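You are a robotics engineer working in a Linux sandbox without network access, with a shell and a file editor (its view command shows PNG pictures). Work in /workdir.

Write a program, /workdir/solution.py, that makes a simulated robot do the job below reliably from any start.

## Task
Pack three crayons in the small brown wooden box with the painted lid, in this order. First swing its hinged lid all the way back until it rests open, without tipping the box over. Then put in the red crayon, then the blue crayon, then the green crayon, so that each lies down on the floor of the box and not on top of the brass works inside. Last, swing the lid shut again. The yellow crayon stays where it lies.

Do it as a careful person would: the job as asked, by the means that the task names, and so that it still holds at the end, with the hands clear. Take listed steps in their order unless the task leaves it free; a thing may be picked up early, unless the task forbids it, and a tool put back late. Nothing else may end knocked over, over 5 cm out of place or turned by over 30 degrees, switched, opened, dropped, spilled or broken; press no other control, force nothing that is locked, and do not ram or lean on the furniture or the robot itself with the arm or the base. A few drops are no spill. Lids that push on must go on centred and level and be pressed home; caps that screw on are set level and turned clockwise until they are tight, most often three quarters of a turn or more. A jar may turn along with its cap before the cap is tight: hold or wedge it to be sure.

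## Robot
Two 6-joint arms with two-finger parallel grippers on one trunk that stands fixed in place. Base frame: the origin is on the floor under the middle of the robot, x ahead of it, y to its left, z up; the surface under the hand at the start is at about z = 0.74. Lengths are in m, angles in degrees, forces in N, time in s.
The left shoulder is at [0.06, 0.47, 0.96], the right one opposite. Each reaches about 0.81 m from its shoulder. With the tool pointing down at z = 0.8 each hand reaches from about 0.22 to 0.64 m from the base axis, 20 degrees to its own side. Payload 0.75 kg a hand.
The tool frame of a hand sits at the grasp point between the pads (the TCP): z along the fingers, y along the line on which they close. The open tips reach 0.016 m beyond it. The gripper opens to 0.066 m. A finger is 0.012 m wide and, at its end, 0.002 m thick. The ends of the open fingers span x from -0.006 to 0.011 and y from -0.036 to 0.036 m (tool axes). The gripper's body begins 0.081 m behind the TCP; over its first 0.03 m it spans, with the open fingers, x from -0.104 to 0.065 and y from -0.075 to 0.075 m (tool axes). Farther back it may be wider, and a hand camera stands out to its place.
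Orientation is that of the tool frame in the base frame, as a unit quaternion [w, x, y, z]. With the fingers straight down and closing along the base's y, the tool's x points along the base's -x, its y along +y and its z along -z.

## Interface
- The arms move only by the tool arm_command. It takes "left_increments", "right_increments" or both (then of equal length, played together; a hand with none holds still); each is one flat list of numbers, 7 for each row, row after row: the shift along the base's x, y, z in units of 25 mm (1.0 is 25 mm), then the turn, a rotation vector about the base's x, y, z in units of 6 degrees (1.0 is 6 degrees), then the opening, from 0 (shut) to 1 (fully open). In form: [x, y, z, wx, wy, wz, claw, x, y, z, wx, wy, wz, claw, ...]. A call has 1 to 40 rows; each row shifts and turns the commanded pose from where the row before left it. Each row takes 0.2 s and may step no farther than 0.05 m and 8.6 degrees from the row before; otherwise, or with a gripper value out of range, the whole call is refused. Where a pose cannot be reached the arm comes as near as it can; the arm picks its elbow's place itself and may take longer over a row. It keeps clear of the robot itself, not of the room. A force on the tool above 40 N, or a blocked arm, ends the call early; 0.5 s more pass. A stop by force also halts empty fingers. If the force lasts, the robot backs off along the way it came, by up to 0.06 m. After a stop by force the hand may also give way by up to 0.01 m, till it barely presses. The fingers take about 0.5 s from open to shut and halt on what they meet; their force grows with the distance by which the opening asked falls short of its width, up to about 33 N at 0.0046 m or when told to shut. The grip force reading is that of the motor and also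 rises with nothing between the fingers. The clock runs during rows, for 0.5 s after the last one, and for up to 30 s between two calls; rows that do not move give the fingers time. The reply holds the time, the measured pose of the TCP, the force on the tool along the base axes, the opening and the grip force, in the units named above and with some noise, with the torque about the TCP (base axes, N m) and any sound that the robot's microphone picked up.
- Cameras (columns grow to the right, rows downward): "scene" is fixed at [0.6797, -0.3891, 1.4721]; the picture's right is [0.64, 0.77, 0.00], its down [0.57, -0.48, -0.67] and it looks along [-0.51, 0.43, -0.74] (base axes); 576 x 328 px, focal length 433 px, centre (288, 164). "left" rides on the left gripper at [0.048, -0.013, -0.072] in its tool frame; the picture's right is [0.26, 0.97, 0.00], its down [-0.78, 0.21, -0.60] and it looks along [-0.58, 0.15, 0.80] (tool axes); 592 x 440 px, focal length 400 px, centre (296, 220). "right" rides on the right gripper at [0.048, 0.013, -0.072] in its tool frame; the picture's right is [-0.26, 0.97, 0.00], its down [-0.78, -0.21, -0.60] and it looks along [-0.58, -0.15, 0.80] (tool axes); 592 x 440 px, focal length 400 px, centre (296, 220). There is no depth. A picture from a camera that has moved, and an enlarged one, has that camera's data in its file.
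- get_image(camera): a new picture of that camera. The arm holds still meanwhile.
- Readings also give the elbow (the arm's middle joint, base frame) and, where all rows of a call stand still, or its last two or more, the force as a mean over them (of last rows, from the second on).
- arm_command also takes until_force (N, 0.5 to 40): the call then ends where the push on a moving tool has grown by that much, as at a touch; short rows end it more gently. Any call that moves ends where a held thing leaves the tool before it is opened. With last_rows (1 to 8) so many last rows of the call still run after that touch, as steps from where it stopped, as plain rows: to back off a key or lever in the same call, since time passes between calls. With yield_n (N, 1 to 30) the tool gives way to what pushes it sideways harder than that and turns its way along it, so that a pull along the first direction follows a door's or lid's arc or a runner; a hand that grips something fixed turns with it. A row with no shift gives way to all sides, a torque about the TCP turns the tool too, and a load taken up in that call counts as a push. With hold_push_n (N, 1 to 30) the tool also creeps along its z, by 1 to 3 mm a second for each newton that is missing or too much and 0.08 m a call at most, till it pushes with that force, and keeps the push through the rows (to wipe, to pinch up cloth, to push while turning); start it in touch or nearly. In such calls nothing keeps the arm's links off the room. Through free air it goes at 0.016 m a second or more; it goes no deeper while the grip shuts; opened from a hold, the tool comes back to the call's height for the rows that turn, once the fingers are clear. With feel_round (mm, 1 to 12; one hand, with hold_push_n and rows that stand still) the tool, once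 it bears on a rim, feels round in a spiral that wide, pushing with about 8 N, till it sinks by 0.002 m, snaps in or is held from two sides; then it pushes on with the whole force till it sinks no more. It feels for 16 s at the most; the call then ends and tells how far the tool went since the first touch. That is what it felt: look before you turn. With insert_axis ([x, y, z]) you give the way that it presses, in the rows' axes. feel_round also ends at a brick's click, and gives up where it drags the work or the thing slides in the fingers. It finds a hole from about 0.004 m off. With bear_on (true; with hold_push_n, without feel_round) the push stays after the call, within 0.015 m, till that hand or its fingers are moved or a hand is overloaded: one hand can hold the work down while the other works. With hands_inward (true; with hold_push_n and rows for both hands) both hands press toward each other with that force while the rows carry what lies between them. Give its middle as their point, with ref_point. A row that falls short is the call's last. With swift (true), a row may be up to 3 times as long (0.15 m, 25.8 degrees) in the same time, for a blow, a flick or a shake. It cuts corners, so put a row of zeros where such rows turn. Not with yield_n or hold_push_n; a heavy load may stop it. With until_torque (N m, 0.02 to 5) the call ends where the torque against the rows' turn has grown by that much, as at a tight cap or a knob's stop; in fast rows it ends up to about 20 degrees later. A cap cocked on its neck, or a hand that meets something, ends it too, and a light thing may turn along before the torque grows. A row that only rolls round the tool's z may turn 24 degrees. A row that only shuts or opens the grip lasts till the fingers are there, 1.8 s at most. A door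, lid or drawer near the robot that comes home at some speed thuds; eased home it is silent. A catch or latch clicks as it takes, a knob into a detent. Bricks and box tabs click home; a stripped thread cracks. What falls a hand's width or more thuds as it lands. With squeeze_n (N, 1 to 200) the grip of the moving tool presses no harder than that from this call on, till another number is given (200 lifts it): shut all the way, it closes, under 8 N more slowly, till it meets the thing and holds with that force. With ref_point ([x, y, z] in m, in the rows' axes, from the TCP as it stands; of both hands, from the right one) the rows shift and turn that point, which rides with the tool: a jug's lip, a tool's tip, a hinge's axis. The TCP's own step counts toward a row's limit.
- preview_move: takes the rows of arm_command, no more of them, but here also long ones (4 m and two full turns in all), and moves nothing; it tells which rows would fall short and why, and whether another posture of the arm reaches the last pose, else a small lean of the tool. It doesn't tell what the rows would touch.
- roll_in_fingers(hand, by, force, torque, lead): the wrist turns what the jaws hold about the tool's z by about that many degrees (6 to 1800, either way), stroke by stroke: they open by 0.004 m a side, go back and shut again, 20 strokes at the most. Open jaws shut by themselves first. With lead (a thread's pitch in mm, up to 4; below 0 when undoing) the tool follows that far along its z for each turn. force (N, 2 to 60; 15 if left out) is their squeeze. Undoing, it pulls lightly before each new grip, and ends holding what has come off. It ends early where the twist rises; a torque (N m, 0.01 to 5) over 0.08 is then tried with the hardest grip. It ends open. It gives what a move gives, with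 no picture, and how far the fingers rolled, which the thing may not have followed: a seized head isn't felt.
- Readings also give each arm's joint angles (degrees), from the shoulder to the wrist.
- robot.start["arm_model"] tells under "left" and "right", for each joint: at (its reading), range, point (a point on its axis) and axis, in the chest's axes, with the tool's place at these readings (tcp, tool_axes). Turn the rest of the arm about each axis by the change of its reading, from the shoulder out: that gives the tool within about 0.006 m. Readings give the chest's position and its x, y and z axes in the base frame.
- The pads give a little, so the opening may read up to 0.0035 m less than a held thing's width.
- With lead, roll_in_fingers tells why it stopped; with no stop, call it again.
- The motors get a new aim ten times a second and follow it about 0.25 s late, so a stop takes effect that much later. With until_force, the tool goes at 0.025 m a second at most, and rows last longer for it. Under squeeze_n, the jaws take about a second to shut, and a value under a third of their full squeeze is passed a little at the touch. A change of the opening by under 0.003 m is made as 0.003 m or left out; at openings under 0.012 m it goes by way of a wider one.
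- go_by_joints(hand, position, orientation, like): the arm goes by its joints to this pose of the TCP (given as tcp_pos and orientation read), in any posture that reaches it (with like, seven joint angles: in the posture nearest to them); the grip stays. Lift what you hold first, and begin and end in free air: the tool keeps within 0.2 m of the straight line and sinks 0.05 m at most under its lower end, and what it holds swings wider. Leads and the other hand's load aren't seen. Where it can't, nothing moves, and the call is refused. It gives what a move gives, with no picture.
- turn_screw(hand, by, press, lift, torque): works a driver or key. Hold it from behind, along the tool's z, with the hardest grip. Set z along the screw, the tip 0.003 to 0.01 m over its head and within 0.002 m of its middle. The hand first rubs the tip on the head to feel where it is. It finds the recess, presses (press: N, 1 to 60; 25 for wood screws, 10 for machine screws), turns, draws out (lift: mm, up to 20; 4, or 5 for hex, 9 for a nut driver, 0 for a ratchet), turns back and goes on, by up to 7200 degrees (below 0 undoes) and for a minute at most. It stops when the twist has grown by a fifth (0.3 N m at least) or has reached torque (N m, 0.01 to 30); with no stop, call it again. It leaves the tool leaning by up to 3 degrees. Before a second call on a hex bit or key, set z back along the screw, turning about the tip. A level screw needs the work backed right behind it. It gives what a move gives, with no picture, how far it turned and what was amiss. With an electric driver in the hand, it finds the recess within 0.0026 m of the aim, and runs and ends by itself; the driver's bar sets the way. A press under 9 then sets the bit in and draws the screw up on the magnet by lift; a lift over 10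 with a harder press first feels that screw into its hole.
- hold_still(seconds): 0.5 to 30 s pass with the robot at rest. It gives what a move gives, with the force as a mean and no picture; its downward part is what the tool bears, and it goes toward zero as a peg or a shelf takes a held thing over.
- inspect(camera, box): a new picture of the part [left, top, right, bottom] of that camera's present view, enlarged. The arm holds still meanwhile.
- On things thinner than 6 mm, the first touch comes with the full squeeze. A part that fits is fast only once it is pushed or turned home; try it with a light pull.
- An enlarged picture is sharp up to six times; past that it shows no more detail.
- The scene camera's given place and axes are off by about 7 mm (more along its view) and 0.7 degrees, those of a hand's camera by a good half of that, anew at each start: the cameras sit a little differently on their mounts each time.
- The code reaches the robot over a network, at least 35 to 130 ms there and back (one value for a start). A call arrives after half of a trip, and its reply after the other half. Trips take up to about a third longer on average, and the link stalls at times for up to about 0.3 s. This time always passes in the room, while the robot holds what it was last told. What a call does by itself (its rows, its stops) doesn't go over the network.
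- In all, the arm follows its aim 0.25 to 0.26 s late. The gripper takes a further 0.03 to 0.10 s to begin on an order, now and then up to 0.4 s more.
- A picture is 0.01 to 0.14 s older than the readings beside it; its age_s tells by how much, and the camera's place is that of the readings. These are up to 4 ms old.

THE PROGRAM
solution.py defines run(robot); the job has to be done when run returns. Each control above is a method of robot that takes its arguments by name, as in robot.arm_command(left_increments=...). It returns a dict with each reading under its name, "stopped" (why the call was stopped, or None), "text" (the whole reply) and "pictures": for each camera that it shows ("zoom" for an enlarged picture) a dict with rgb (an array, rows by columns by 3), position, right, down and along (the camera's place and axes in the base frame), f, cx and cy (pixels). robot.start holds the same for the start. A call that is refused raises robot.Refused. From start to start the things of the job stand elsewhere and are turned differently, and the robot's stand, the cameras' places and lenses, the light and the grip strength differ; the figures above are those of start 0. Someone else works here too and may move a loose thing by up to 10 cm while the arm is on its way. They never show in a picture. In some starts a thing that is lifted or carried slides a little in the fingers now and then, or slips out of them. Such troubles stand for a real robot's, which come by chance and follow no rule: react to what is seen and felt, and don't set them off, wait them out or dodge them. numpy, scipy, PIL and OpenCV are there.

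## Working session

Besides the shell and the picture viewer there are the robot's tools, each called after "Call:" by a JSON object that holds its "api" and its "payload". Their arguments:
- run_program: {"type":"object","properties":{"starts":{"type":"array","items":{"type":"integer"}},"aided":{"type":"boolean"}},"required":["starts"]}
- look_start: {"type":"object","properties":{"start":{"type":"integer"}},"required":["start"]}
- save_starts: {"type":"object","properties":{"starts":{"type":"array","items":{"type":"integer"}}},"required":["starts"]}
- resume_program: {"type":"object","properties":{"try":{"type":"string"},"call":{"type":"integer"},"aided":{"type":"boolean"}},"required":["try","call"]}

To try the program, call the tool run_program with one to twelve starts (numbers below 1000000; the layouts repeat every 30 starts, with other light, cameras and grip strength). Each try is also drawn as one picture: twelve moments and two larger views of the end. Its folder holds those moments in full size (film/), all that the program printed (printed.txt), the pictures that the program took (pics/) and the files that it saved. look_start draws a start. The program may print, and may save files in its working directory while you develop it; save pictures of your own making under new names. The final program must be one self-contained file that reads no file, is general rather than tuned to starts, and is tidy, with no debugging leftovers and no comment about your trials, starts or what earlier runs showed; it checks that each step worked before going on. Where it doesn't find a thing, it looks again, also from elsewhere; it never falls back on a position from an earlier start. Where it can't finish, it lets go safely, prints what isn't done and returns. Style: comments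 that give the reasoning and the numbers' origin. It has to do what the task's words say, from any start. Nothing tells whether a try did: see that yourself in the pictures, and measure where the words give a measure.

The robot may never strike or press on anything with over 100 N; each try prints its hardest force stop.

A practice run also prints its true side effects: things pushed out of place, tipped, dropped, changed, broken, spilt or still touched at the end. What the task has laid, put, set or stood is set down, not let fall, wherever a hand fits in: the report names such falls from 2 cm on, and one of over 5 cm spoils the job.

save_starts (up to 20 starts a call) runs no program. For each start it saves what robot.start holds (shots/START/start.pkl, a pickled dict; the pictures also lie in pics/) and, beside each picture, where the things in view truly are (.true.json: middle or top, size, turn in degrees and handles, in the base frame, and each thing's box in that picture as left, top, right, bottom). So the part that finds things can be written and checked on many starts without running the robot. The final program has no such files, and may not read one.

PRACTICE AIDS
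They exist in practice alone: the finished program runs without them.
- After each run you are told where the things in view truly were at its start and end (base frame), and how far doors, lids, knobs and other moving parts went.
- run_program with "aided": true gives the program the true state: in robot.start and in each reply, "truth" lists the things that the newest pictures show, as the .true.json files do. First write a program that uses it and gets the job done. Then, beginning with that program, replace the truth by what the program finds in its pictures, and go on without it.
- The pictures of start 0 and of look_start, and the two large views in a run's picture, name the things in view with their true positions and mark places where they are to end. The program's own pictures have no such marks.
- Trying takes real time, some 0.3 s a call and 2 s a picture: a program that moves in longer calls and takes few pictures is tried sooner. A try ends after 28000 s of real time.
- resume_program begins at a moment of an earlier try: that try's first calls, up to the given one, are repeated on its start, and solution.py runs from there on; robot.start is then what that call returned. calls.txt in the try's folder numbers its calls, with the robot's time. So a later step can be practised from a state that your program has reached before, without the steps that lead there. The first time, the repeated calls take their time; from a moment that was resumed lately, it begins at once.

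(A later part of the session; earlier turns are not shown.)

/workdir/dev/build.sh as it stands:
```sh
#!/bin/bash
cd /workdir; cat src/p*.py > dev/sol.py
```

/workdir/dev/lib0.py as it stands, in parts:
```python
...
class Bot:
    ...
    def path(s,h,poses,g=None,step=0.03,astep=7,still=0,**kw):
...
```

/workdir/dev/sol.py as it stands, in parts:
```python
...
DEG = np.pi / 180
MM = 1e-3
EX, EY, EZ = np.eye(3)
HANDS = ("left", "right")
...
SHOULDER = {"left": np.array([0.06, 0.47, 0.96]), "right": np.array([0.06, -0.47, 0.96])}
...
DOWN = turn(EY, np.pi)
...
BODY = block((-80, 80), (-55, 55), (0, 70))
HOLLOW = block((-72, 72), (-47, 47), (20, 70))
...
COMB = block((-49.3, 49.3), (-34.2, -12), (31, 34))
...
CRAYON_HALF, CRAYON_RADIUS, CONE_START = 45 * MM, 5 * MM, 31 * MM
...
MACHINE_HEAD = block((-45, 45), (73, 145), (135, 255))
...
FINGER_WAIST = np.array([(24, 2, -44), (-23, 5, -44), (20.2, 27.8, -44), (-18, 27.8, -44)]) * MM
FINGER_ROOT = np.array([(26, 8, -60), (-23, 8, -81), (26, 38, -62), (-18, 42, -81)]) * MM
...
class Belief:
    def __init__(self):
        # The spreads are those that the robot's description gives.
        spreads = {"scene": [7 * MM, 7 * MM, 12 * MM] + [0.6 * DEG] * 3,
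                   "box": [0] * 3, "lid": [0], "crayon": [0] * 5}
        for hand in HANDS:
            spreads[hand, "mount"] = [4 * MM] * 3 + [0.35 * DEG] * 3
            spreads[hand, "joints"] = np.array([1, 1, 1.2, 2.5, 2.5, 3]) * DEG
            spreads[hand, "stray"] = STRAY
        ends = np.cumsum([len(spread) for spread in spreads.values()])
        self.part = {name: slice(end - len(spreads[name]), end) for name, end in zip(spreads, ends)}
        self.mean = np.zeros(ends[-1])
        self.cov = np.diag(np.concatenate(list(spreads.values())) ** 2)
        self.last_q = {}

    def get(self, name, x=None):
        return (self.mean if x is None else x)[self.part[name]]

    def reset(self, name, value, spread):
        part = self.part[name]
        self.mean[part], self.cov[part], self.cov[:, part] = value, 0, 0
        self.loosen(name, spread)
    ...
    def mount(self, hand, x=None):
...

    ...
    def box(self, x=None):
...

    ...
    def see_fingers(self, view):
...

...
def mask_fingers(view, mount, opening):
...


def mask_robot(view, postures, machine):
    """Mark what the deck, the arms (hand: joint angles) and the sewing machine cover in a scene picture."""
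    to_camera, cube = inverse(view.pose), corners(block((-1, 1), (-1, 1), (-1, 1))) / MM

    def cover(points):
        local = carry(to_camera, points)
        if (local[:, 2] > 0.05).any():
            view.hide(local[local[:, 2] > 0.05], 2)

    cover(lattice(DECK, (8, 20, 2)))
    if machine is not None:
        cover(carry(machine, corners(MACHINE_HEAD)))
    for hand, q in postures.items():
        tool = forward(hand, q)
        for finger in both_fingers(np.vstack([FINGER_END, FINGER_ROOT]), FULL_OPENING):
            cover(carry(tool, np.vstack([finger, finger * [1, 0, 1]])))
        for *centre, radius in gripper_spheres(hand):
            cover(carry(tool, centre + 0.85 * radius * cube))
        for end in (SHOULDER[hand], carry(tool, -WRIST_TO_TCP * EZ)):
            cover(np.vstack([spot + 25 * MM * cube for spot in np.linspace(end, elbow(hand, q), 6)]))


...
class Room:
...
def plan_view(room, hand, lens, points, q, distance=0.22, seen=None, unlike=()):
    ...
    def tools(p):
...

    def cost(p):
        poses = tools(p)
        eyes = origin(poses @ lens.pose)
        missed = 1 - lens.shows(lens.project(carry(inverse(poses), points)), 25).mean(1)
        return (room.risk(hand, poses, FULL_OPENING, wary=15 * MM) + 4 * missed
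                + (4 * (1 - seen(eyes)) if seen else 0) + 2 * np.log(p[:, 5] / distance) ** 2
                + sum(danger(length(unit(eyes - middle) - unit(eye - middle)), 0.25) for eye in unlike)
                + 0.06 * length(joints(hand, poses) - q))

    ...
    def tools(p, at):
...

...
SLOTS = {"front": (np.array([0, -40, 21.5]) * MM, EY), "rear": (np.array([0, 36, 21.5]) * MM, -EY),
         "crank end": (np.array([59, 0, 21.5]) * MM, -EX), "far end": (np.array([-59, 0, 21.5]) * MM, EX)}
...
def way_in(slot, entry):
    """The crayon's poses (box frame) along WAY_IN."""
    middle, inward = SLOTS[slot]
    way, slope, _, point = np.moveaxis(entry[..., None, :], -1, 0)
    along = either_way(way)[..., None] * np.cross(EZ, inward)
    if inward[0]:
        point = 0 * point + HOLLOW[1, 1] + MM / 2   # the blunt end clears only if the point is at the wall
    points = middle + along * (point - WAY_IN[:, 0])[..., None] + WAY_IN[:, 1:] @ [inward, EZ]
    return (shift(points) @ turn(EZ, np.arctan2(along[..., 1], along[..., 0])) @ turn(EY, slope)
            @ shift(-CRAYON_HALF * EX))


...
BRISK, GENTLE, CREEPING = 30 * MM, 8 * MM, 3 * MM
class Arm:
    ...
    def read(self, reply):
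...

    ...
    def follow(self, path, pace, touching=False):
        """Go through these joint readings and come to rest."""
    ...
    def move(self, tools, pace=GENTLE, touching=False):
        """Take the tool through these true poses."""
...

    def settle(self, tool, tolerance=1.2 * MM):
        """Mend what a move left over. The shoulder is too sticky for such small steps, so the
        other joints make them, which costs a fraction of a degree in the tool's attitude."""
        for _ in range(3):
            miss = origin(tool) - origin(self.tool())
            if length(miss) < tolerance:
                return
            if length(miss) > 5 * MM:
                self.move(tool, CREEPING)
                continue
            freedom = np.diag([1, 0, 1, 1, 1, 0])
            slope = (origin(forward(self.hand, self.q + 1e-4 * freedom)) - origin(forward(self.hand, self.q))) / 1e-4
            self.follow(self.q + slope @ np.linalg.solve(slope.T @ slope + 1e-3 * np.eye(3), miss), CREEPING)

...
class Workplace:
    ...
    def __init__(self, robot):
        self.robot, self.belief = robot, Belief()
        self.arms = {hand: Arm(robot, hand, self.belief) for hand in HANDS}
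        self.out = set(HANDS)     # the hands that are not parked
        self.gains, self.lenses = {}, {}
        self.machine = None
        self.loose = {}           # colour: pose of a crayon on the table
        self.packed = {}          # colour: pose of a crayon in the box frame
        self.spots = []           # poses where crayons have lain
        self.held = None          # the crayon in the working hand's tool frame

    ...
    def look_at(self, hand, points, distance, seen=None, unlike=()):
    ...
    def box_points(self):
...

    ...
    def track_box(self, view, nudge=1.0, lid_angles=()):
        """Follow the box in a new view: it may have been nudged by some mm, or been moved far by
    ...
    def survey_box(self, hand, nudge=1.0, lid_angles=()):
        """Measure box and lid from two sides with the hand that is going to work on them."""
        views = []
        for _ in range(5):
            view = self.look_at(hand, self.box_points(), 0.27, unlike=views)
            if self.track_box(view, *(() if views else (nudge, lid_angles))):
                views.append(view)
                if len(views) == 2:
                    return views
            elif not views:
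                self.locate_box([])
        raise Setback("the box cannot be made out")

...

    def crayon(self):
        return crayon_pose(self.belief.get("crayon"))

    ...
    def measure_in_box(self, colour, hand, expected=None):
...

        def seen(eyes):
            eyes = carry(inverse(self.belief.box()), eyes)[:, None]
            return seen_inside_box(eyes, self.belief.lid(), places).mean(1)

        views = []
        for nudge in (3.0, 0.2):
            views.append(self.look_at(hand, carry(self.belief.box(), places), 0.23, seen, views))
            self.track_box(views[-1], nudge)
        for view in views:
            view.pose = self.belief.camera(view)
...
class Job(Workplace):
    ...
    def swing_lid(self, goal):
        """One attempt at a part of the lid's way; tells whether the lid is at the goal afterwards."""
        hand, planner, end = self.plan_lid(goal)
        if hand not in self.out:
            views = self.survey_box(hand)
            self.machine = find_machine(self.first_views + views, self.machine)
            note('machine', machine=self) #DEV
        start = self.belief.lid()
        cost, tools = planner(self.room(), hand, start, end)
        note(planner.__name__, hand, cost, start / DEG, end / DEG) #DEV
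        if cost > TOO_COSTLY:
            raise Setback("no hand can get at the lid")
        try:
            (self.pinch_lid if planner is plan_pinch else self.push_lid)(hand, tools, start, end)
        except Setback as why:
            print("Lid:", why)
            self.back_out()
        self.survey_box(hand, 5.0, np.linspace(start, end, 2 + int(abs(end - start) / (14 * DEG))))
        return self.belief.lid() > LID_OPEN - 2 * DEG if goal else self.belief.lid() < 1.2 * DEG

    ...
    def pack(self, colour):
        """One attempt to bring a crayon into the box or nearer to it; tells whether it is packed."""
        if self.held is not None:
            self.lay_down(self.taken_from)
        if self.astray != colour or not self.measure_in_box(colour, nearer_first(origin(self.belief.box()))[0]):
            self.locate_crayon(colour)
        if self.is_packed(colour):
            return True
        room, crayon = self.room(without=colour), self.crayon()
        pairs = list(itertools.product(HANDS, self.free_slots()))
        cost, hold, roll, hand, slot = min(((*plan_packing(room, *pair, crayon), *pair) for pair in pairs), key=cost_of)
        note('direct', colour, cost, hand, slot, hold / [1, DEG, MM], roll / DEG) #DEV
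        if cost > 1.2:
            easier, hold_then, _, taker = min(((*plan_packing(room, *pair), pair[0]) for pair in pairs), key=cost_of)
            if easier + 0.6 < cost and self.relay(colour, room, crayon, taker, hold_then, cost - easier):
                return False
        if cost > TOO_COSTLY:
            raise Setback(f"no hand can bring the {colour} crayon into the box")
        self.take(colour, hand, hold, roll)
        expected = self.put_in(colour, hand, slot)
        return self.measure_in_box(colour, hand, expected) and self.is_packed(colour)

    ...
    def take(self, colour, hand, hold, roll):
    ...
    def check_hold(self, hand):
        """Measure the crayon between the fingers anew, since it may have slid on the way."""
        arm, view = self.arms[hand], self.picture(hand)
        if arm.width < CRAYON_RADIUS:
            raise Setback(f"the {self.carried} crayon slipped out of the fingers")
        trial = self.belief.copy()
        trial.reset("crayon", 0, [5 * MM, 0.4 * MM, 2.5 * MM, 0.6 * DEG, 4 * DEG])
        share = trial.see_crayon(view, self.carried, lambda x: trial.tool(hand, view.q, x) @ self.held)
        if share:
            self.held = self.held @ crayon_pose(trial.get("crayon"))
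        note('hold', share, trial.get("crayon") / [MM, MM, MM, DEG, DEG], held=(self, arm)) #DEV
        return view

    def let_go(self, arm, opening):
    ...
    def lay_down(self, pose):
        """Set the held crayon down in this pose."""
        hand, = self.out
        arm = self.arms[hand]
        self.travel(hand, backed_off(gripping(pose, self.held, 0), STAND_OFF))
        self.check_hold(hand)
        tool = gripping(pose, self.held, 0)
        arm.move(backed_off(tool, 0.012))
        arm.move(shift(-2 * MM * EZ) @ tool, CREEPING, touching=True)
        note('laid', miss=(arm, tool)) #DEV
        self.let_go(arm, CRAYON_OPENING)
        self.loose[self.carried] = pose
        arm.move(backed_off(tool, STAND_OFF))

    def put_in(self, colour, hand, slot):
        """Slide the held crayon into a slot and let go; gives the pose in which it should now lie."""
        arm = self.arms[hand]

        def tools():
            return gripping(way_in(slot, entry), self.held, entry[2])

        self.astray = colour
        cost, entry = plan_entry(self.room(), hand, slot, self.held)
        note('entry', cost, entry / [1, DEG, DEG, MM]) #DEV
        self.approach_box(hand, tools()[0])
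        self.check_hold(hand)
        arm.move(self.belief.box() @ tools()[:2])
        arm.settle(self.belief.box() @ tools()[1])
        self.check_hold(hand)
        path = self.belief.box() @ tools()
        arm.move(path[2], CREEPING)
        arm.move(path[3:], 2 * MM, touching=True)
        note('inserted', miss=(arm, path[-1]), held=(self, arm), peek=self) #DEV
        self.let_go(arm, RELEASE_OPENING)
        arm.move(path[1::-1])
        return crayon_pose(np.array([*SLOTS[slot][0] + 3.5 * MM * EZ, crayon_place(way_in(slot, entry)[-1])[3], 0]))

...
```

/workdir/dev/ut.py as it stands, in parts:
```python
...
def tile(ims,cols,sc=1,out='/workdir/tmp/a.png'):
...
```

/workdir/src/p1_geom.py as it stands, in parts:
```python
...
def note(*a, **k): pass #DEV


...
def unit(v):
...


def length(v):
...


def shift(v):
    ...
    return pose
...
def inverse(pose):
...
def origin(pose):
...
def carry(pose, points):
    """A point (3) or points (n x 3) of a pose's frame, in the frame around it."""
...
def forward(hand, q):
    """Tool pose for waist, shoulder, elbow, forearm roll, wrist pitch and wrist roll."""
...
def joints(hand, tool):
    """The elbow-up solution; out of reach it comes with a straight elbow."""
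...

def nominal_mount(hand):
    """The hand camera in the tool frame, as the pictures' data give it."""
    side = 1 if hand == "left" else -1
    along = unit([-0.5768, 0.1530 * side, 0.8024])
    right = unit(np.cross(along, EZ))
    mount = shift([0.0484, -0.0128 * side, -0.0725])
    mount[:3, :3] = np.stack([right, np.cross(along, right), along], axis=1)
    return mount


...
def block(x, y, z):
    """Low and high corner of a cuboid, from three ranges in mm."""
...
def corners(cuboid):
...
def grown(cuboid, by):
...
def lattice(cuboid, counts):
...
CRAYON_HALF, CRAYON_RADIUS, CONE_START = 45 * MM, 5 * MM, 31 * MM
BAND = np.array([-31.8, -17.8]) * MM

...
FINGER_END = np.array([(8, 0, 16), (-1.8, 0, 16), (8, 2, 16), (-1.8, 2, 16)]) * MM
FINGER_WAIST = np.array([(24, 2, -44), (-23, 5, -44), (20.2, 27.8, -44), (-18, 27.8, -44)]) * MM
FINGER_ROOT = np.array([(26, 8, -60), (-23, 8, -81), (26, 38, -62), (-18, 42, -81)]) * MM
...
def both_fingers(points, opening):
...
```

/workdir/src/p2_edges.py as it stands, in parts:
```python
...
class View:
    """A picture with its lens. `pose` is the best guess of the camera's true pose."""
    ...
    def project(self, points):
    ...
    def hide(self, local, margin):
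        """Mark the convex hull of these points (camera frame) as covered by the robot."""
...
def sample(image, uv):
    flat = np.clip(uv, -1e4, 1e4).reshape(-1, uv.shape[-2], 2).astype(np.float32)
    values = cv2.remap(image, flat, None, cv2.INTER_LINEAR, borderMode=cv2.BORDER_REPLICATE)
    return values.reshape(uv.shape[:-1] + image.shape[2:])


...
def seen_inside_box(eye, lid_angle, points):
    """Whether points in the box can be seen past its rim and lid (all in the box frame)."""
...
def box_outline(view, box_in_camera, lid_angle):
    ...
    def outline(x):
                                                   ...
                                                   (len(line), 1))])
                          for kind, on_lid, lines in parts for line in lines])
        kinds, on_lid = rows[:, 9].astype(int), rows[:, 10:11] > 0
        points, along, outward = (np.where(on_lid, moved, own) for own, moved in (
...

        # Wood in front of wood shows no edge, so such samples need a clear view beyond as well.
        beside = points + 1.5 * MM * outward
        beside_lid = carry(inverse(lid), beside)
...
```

View /workdir/tmp/a.png

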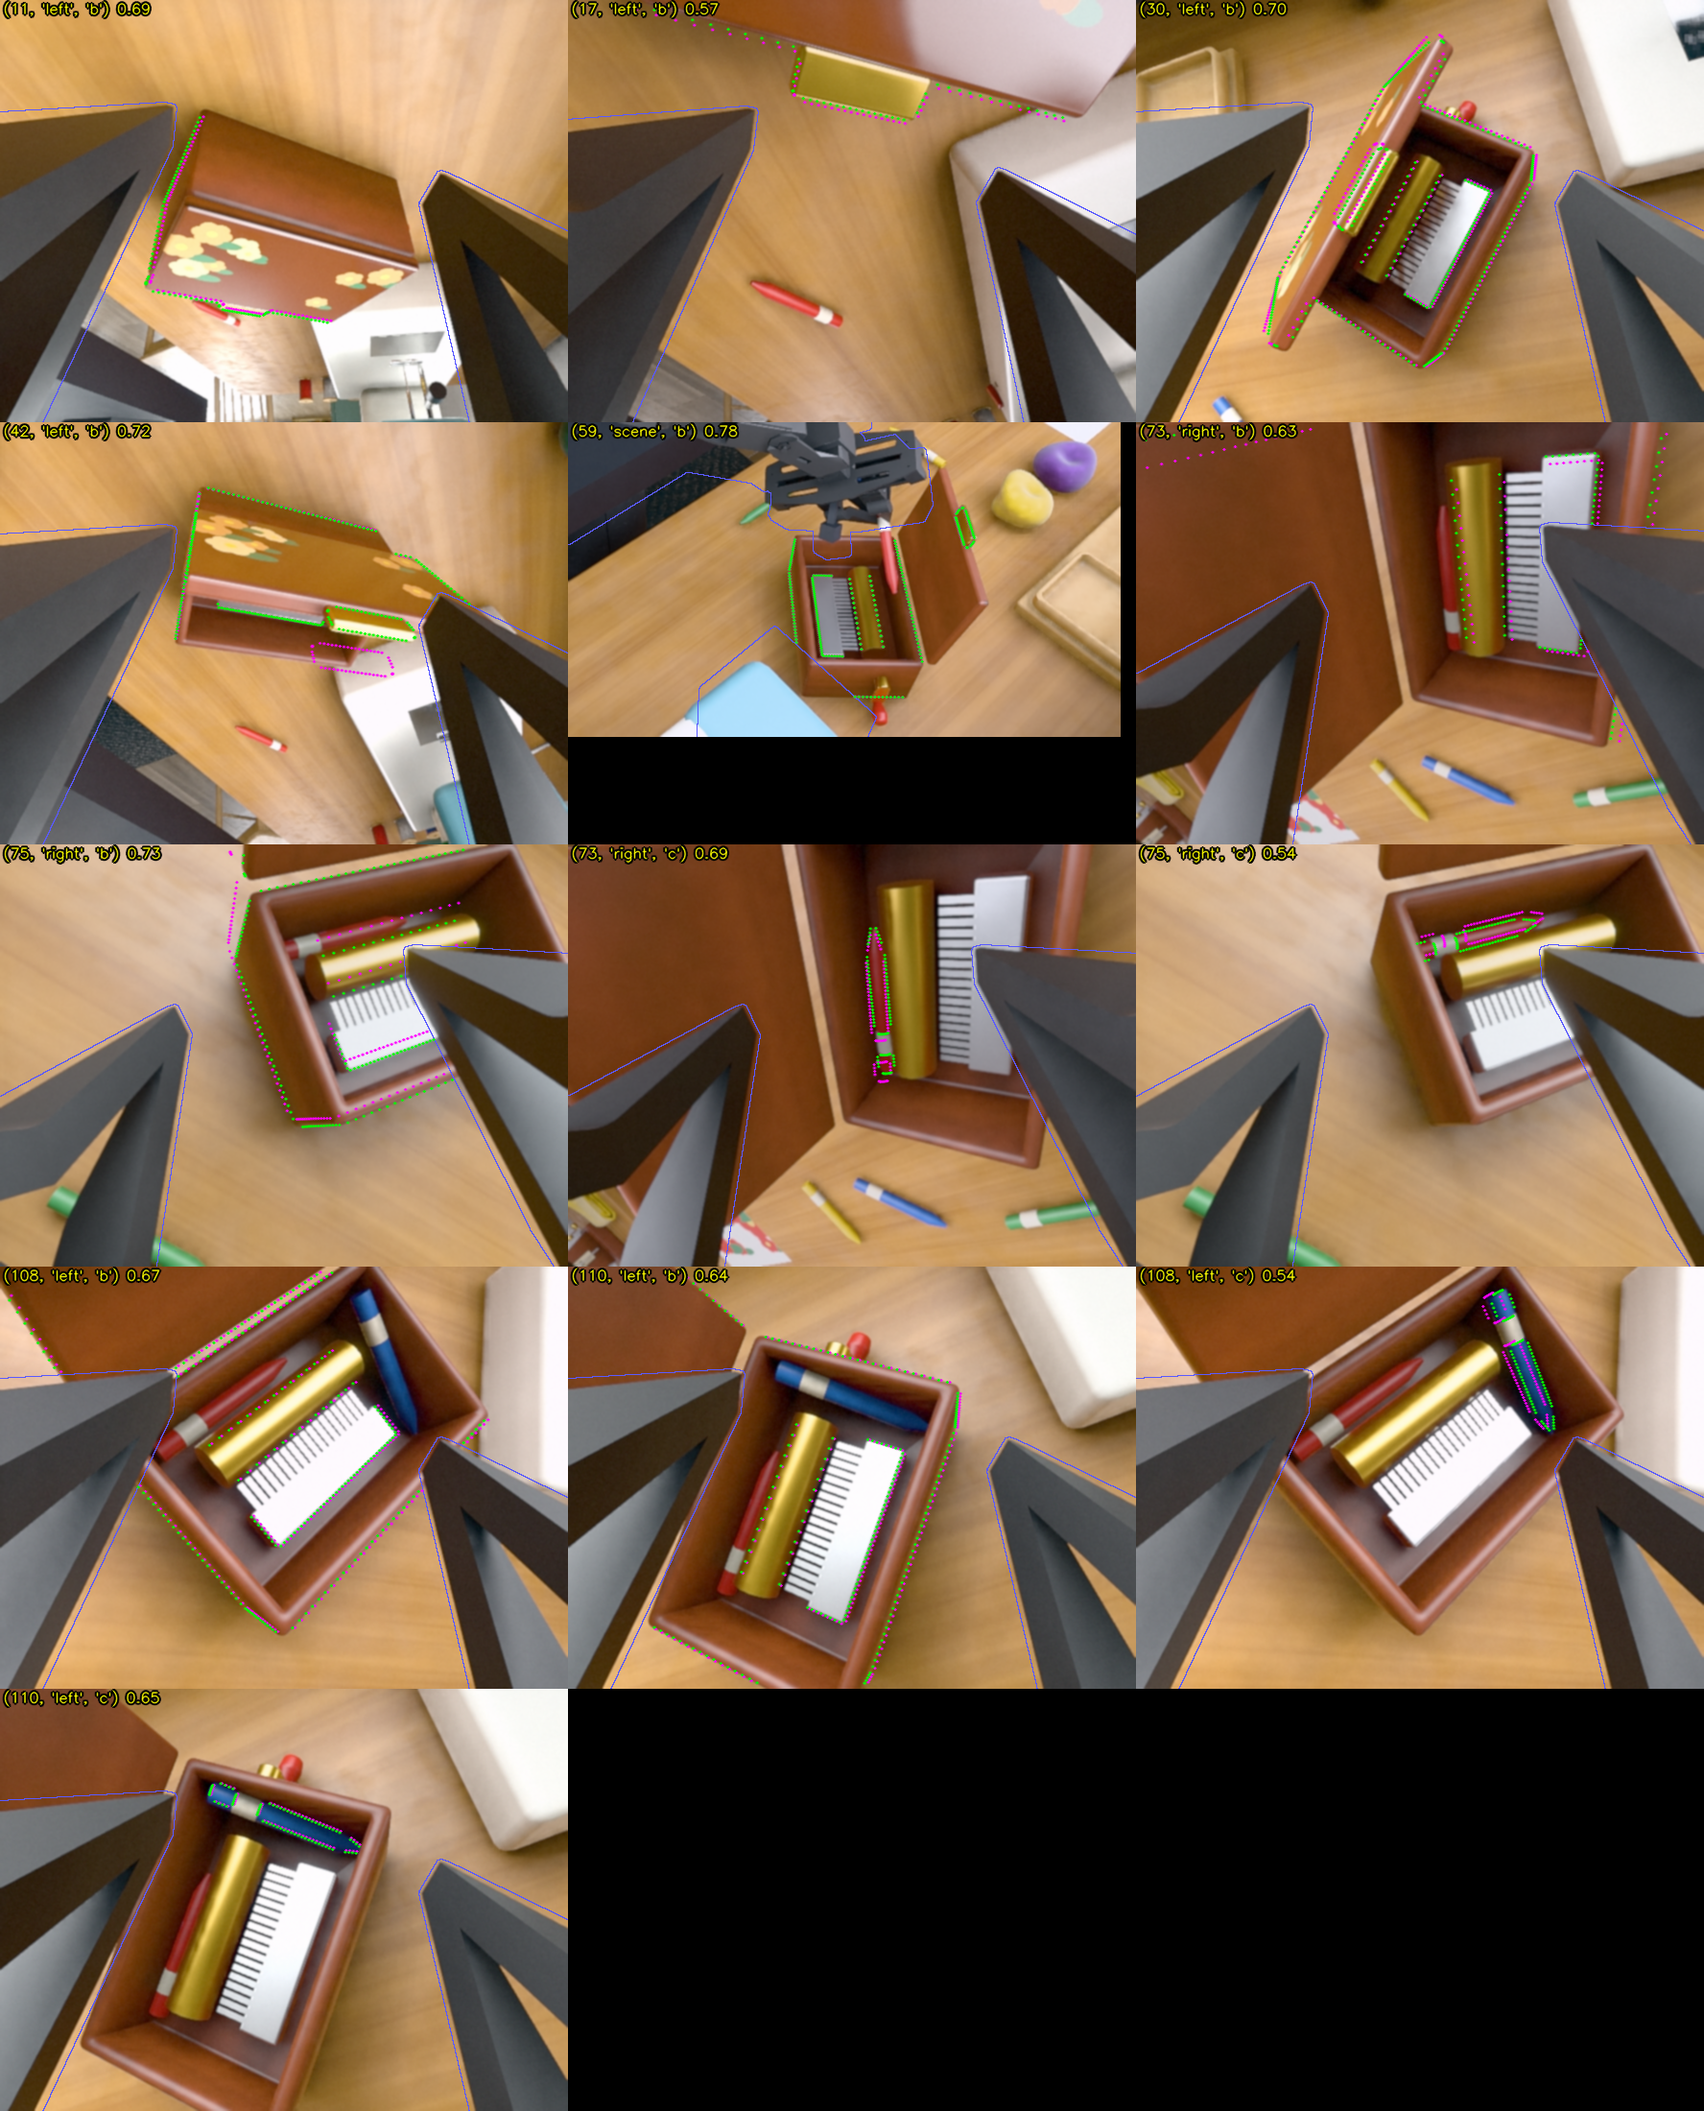

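```bash
cd /workdir && cat > dev/ed.py <<'E'
import glob
def sub(a,b,n=1):
    hits=[f for f in sorted(glob.glob('/workdir/src/p*.py')) if a in open(f).read()]
    c=sum(open(f).read().count(a) for f in hits)
    if c!=n and n: print('!!',c,'matches:',a[:70]); return
    for f in hits: s=open(f).read(); open(f,'w').write(s.replace(a,b))
def between(a,b,new):
    for f in sorted(glob.glob('/workdir/src/p*.py')):
        s=open(f).read()
        if a in s:
            i=s.index(a); j=s.index(b,i) if b else len(s); open(f,'w').write(s[:i]+new+s[j:]); return
    print('!! no',a)
E
cd dev; python - <<'E'
from ed import *
sub("beside = points + 1.5 * MM * outward","beside = points + 2.1 * MM * outward")
sub('''    flat = np.clip(uv, -1e4, 1e4).reshape(-1, uv.shape[-2], 2).astype(np.float32)
    values = cv2.remap(image, flat, None, cv2.INTER_LINEAR, borderMode=cv2.BORDER_REPLICATE)
    return values.reshape(uv.shape[:-1] + image.shape[2:])''','''    flat = np.clip(uv, -1e4, 1e4).reshape(1, -1, 2).astype(np.float32)
    parts = [cv2.remap(image, part, None, cv2.INTER_LINEAR, borderMode=cv2.BORDER_REPLICATE)
             for part in np.array_split(flat, 1 + flat.shape[1] // 32000, axis=1)]
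    return np.hstack(parts).reshape(uv.shape[:-1] + image.shape[2:])''')
sub("21.5]","24.5]",4)
sub("point = 0 * point + HOLLOW[1, 1] + MM / 2   # the blunt end clears only if the point is at the wall","# The blunt end clears its wall only if the point is at the other one.\n        point = HOLLOW[1, 1] + MM - CRAYON_RADIUS * np.sin(slope)")
sub("[*SLOTS[slot][0] + 3.5 * MM * EZ,","[*SLOTS[slot][0],")
sub('''        self.last_q = {}

''','''        self.last_q = {}
        # The joints' errors tilt the hand by degrees, but leave the fingertips within millimetres.
        for hand in HANDS:
            part = self.part[hand, "joints"]
            slope = tcp_slope(hand, joints(hand, shift([0.4, SHOULDER[hand][1] / 4, 0.9]) @ DOWN)) / (8 * MM)
            self.cov[part, part] = np.linalg.inv(np.linalg.inv(self.cov[part, part]) + slope @ slope.T)

''')
sub('''def nominal_mount(''','''def tcp_slope(hand, q):
    """For each joint, how the TCP moves with it."""
    return (origin(forward(hand, q + 1e-5 * np.eye(6))) - origin(forward(hand, q))) / 1e-5


def nominal_mount(''')
between("            freedom = np.diag","            self.follow(self.q + slope","            slope = np.diag([1, 0, 1, 1, 1, 0]) @ tcp_slope(self.hand, self.q)\n")
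sub("                + 0.06 * length(joints(hand, poses) - q))","                + 2 * (1 - unit(eyes - middle)[:, 2]) + 0.06 * length(joints(hand, poses) - q))")
sub('''        views = []
        for _ in range(5):
            view = self.look_at(hand, self.box_points(), 0.27, unlike=views)''','''        views = []
        for _ in range(5):
            view = self.look_at(hand, self.box_points(), 0.27, self.share_shown(corners(COMB)), views)''')
sub('''                if len(views) == 2:
                    return views''','''                if len(views) == 2:
                    self.surveyor = hand
                    return views''')
sub('''
        def seen(eyes):
            eyes = carry(inverse(self.belief.box()), eyes)[:, None]
            return seen_inside_box(eyes, self.belief.lid(), places).mean(1)

        views = []
        for nudge in (3.0, 0.2):
            views.append(self.look_at(hand, carry(self.belief.box(), places), 0.23, seen, views))
''','''        points = carry(self.belief.box(), np.vstack([places, lattice(BODY, (2, 2, 2))[1::2]]))
        views, self.surveyor = [], hand
        for nudge in (3.0, 0.2):
            views.append(self.look_at(hand, points, 0.24, self.share_shown(places), views))
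''')
sub('''    def crayon(self):''','''    def share_shown(self, places):
        """For camera places, the share of these places in the box that they see, if it is open."""
        to_box, lid = inverse(self.belief.box()), self.belief.lid()
        return lambda eyes: seen_inside_box(carry(to_box, eyes)[:, None], lid, places).mean(1) if lid > 1 else 1

    def crayon(self):''')
sub("        self.machine = None\n","        self.machine = None\n        self.surveyor = None      # the hand that measured the box last\n")
sub("        if hand not in self.out:\n            views = self.survey_box(hand)","        if hand != self.surveyor:\n            views = self.survey_box(hand)")
sub('''        self.take(colour, hand, hold, roll)
        expected''','''        if hand != self.surveyor:
            self.survey_box(hand, 0.3)
        self.take(colour, hand, hold, roll)
        expected''')
sub('''        note('hold', share, trial.get("crayon") / [MM, MM, MM, DEG, DEG], held=(self, arm)) #DEV
''','''        note('hold', share, trial.get("crayon") / [MM, MM, MM, DEG, DEG], held=(self, arm)) #DEV
        view.hide(carry(inverse(self.belief.mount(hand)) @ self.held, corners(CRAYON)), 3)
''')
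sub("BAND = np.array(","CRAYON = block((-45, 45), (-5, 5), (-5, 5))\nBAND = np.array(")
sub('''        self.check_hold(hand)
        arm.move(self.belief.box() @ tools()[:2])
        arm.settle(self.belief.box() @ tools()[1])
        self.check_hold(hand)
''','''        self.track_box(self.check_hold(hand), 0.3)
        arm.move(self.belief.box() @ tools()[:2])
        arm.settle(self.belief.box() @ tools()[1])
        self.track_box(self.check_hold(hand), 0.3)
''')
sub('''        arm.move(path[2], CREEPING)
''','''        arm.move(path[2], CREEPING)
        note('low', miss=(arm, path[2])) #DEV
''')
sub("cover(carry(machine, corners(MACHINE_HEAD)))","cover(carry(machine, corners(grown(MACHINE_HEAD, -10 * MM))))")
E
./build.sh; cat > t_mask.py <<'E'
from ut import *
L=pickle.load(open('/workdir/runs/013_start0/log.pkl','rb')); B=Belief(); ims=[]
for h in HANDS: B.see_fingers(View(L[0][2]['pictures'][h],h))
for i,h,w in((50,'right',.022),(64,'right',.0096),(82,'left',.022),(95,'left',.0096)):
    v=View(L[i][2]['pictures'][h],h); mask_fingers(v,B.mount(h),w); im=((np.clip(v.rgb,0,255)/255)**.6*255).astype(np.uint8); im[cv2.morphologyEx(v.hidden,cv2.MORPH_GRADIENT,np.ones((2,2),np.uint8))>0]=(0,255,0)
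    v.pose=B.mount(h)
    for f in both_fingers(np.vstack([FINGER_WAIST,FINGER_ROOT]),w):
        for p in v.project(f): cv2.circle(im,tuple(p.astype(int)),4,(255,255,0),-1)
    ims.append(im)
tile(ims,2)
E
python t_mask.py
```

```text
(no output)
```

View /workdir/tmp/a.png

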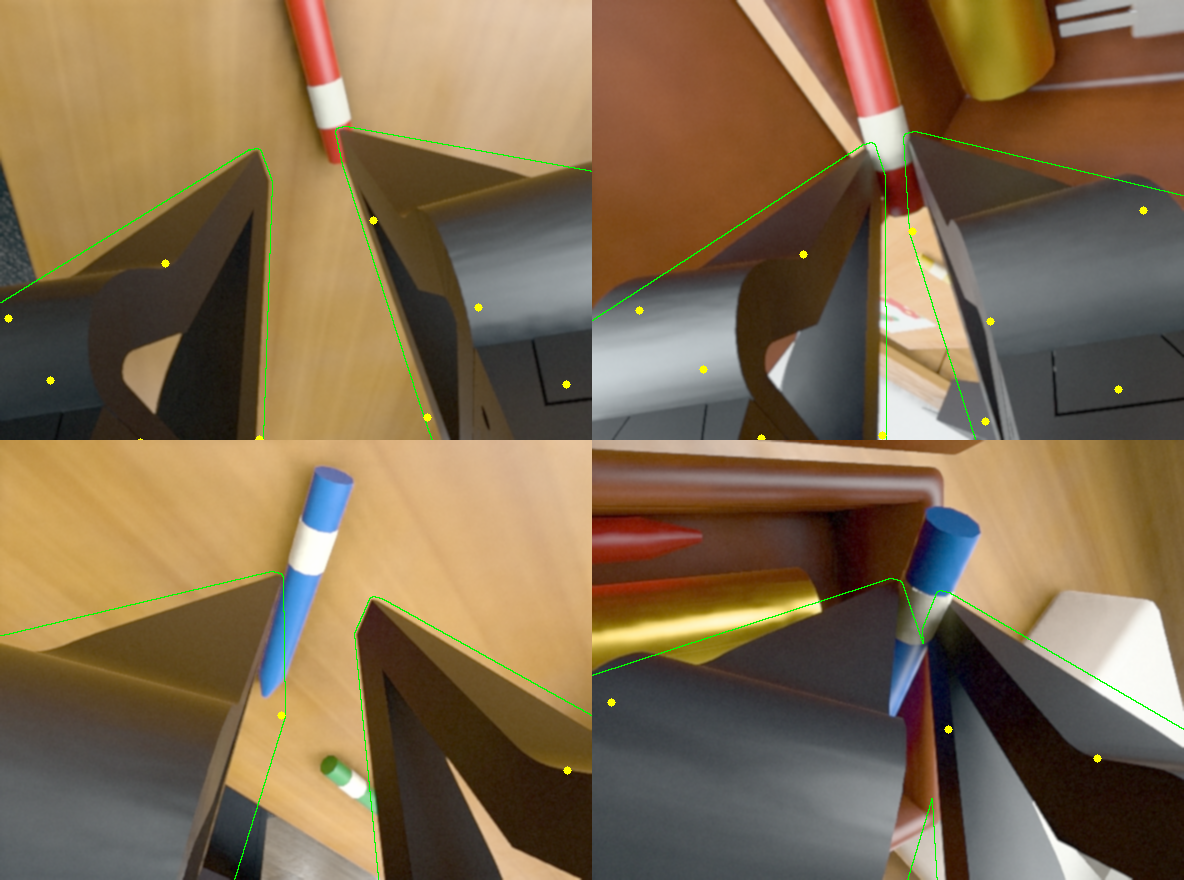

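```bash
cd /workdir/dev && python - <<'E'
from ed import *
sub("[(24, 2, -44),","[(24, 5.5, -44),")
E
./build.sh
```

```text
(no output)
```

Call:
{"api": "run_program", "payload": {"starts": [0,17], "aided": true}}

```text
start 0: the program ran to its end; ended at 865 s after 282 calls; force stops 1, the hardest at 40 N; side effects: music box was pushed out of place; picture: runs/014_start0/film.png
truly, at the start (base frame, m): music box lid middle [0.454, 0.03, 0.816], turned to -0.0 degrees (shut 0.0, open 100.0); wax crayon middle [0.328, -0.197, 0.745], turned 22.0 degrees; music box middle [0.455, 0.031, 0.775], turned -37.0 degrees; wax crayon middle [0.321, 0.222, 0.745], turned 128.0 degrees; wax crayon middle [0.278, 0.091, 0.745], turned -180.0 degrees; sewing run button middle [0.505, -0.21, 0.93], slid to -0.0 (shut 0.0, open 0.003); presser foot middle [0.571, -0.164, 0.858], slid to 0.0003 (shut 0.0, open 0.016); music box crank middle [0.542, -0.013, 0.769], turned to -0.0 degrees (shut 0.0, open 360.0); wax crayon middle [0.33, 0.32, 0.745], turned 90.0 degrees; wool ball middle [0.483, 0.324, 0.764], turned 91.0 degrees; sewing machine middle [0.552, -0.315, 0.876], turned -90.0 degrees; wool ball middle [0.482, 0.418, 0.767], turned 90.0 degrees
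truly, at the end (base frame, m): music box lid middle [0.532, 0.119, 0.867], turned to 99.4 degrees (shut 0.0, open 100.0); wax crayon middle [0.524, 0.092, 0.765], turned -101.0 degrees; music box middle [0.519, 0.05, 0.775], turned -11.0 degrees; wax crayon middle [0.582, 0.039, 0.784], turned 147.0 degrees; wax crayon middle [0.278, 0.091, 0.745], turned -180.0 degrees; bobbin winder middle [0.56, -0.44, 1.014], slid to 0.0 (shut 0.0, open 0.02); sewing hand wheel middle [0.56, -0.534, 0.945], turned to 0.0 degrees (shut 0.0, open 360.0); sewing machine middle [0.552, -0.315, 0.876], turned -90.0 degrees; wax crayon middle [0.33, 0.32, 0.745], turned 90.0 degrees; wool ball middle [0.482, 0.418, 0.767], turned 90.0 degrees; wool ball middle [0.483, 0.324, 0.764], turned 91.0 degrees; cotton reel middle [0.39, -0.6, 0.762], turned 90.0 degrees; cotton patch middle [0.37, 0.6, 0.74], its own corners [[0.27, 0.7, 0.74], [0.27, 0.5, 0.74], [0.47, 0.5, 0.74], [0.47, 0.7, 0.74]], 100% lying open; cotton reel middle [0.44, -0.6, 0.762], turned 90.0 degrees; wool winder crank middle [0.578, 0.455, 0.795], turned to 0.0 degrees (shut 0.0, open 360.0); cotton reel middle [0.49, -0.6, 0.762], turned 90.0 degrees
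truly, parts that move: music box lid turns from 0 (shut) to 100 (open) degrees: -0 at the start, -0 to 100 on the way, 99.4 at the end; sewing run button slides from 0 (shut) to 3 (open) mm: -0 at the start, -0 to -0 on the way, -0 at the end; presser foot slides from 0 (shut) to 16 (open) mm: 0.3 at the start, 0.3 to 0.3 on the way, 0.3 at the end; music box crank turns from 0 (shut) to 360 (open) degrees: -0 at the start, -0.6 to -0 on the way, -0.2 at the end; wool winder crank turns from 0 (shut) to 360 (open) degrees: 0 at the start, 0 to 0 on the way, 0 at the end; winder cone turns from 0 (shut) to 360 (open) degrees: 0 at the start, 0 to 0 on the way, 0 at the end; sewing machine switch turns from -10 (shut) to 10 (open) degrees: -10 at the start, -10 to -10 on the way, -10 at the end; sewing needle bar slides from 0 (shut) to 22 (open) mm: 0.4 at the start, 0.4 to 0.4 on the way, 0.4 at the end
Setback: the fingers missed the blue crayon
Setback: the fingers missed the blue crayon
Setback: the fingers missed the blue crayon
Setback: stopped in row 9 (right hand): the force on the tool passed its limit at 40 N (the readings are from after the
Setback: the fingers missed the blue crayon
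Setback: the fingers missed the blue crayon
Setback: the fingers missed the blue crayon
Not done: pack the blue crayon, pack the green crayon, shut the lid
calls 283 cpu 227

start 17: the program ran to its end; ended at 678 s after 212 calls; force stops 5, the hardest at 40 N; side effects: none; picture: runs/014_start17/film.png
truly, at the start (base frame, m): music box lid middle [0.585, -0.05, 0.816], turned to -0.0 degrees (shut 0.0, open 100.0); wax crayon middle [0.276, -0.11, 0.745], turned 11.0 degrees; music box middle [0.584, -0.049, 0.775], turned 38.0 degrees; wax crayon middle [0.262, 0.107, 0.745], turned -170.0 degrees; wax crayon middle [0.295, -0.002, 0.745], turned 99.0 degrees; sewing run button middle [0.505, -0.26, 0.93], slid to -0.0 (shut 0.0, open 0.003); presser foot middle [0.571, -0.214, 0.858], slid to 0.0003 (shut 0.0, open 0.016); sewing machine middle [0.552, -0.365, 0.876], turned -90.0 degrees; wax crayon middle [0.33, 0.27, 0.745], turned 90.0 degrees; bobbin winder middle [0.56, -0.49, 1.014], slid to 0.0 (shut 0.0, open 0.02); stitch dial middle [0.485, -0.515, 0.9], turned to 0.0 degrees (shut 0.0, open 180.0); wool ball middle [0.483, 0.274, 0.764], turned 91.0 degrees
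truly, at the end (base frame, m): music box lid middle [0.552, 0.041, 0.867], turned to 99.4 degrees (shut 0.0, open 100.0); music box middle [0.585, -0.021, 0.775], turned 28.0 degrees; wax crayon middle [0.527, -0.055, 0.783], turned 118.0 degrees; wax crayon middle [0.295, -0.002, 0.745], turned 99.0 degrees; bobbin winder middle [0.56, -0.49, 1.014], slid to 0.0 (shut 0.0, open 0.02); stitch dial middle [0.485, -0.515, 0.9], turned to 0.0 degrees (shut 0.0, open 180.0); sewing machine middle [0.552, -0.365, 0.876], turned -90.0 degrees; sewing needle bar middle [0.554, -0.255, 0.875], slid to 0.0004 (shut 0.0, open 0.022); wax crayon middle [0.33, 0.27, 0.745], turned 90.0 degrees; presser foot middle [0.571, -0.214, 0.858], slid to 0.0003 (shut 0.0, open 0.016); cotton reel middle [0.39, -0.65, 0.762], turned 90.0 degrees; cotton reel middle [0.44, -0.65, 0.762], turned 90.0 degrees; cotton reel middle [0.49, -0.65, 0.762], turned 90.0 degrees
truly, parts that move: music box lid turns from 0 (shut) to 100 (open) degrees: -0 at the start, -0 to 100 on the way, 99.4 at the end; sewing run button slides from 0 (shut) to 3 (open) mm: -0 at the start, -0 to -0 on the way, -0 at the end; presser foot slides from 0 (shut) to 16 (open) mm: 0.3 at the start, 0.3 to 0.3 on the way, 0.3 at the end; bobbin winder slides from 0 (shut) to 20 (open) mm: 0 at the start, 0 to 0 on the way, 0 at the end; stitch dial turns from 0 (shut) to 180 (open) degrees: 0 at the start, 0 to 0 on the way, 0 at the end; winder cone turns from 0 (shut) to 360 (open) degrees: 0 at the start, 0 to 0 on the way, 0 at the end; sewing machine switch turns from -10 (shut) to 10 (open) degrees: -10 at the start, -10 to -10 on the way, -10 at the end; music box crank turns from 0 (shut) to 360 (open) degrees: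 -0 at the start, -0 to 0.2 on the way, 0.1 at the end
Lid: stopped in row 7 (right hand): the force on the tool passed its limit at 40 N (the readings are from after the
Setback: the blue crayon is not where it was
Setback: the blue crayon is not where it was
Setback: the blue crayon is not where it was
Setback: the blue crayon is not where it was
Setback: stopped in row 5 (right hand): the force on the tool passed its limit at 40 N (the readings are from after the
Setback: stopped in row 9 (right hand): the force on the tool passed its limit at 40 N (the readings are from after the
Not done: pack the blue crayon, pack the green crayon, shut the lid
calls 213 cpu 206
```

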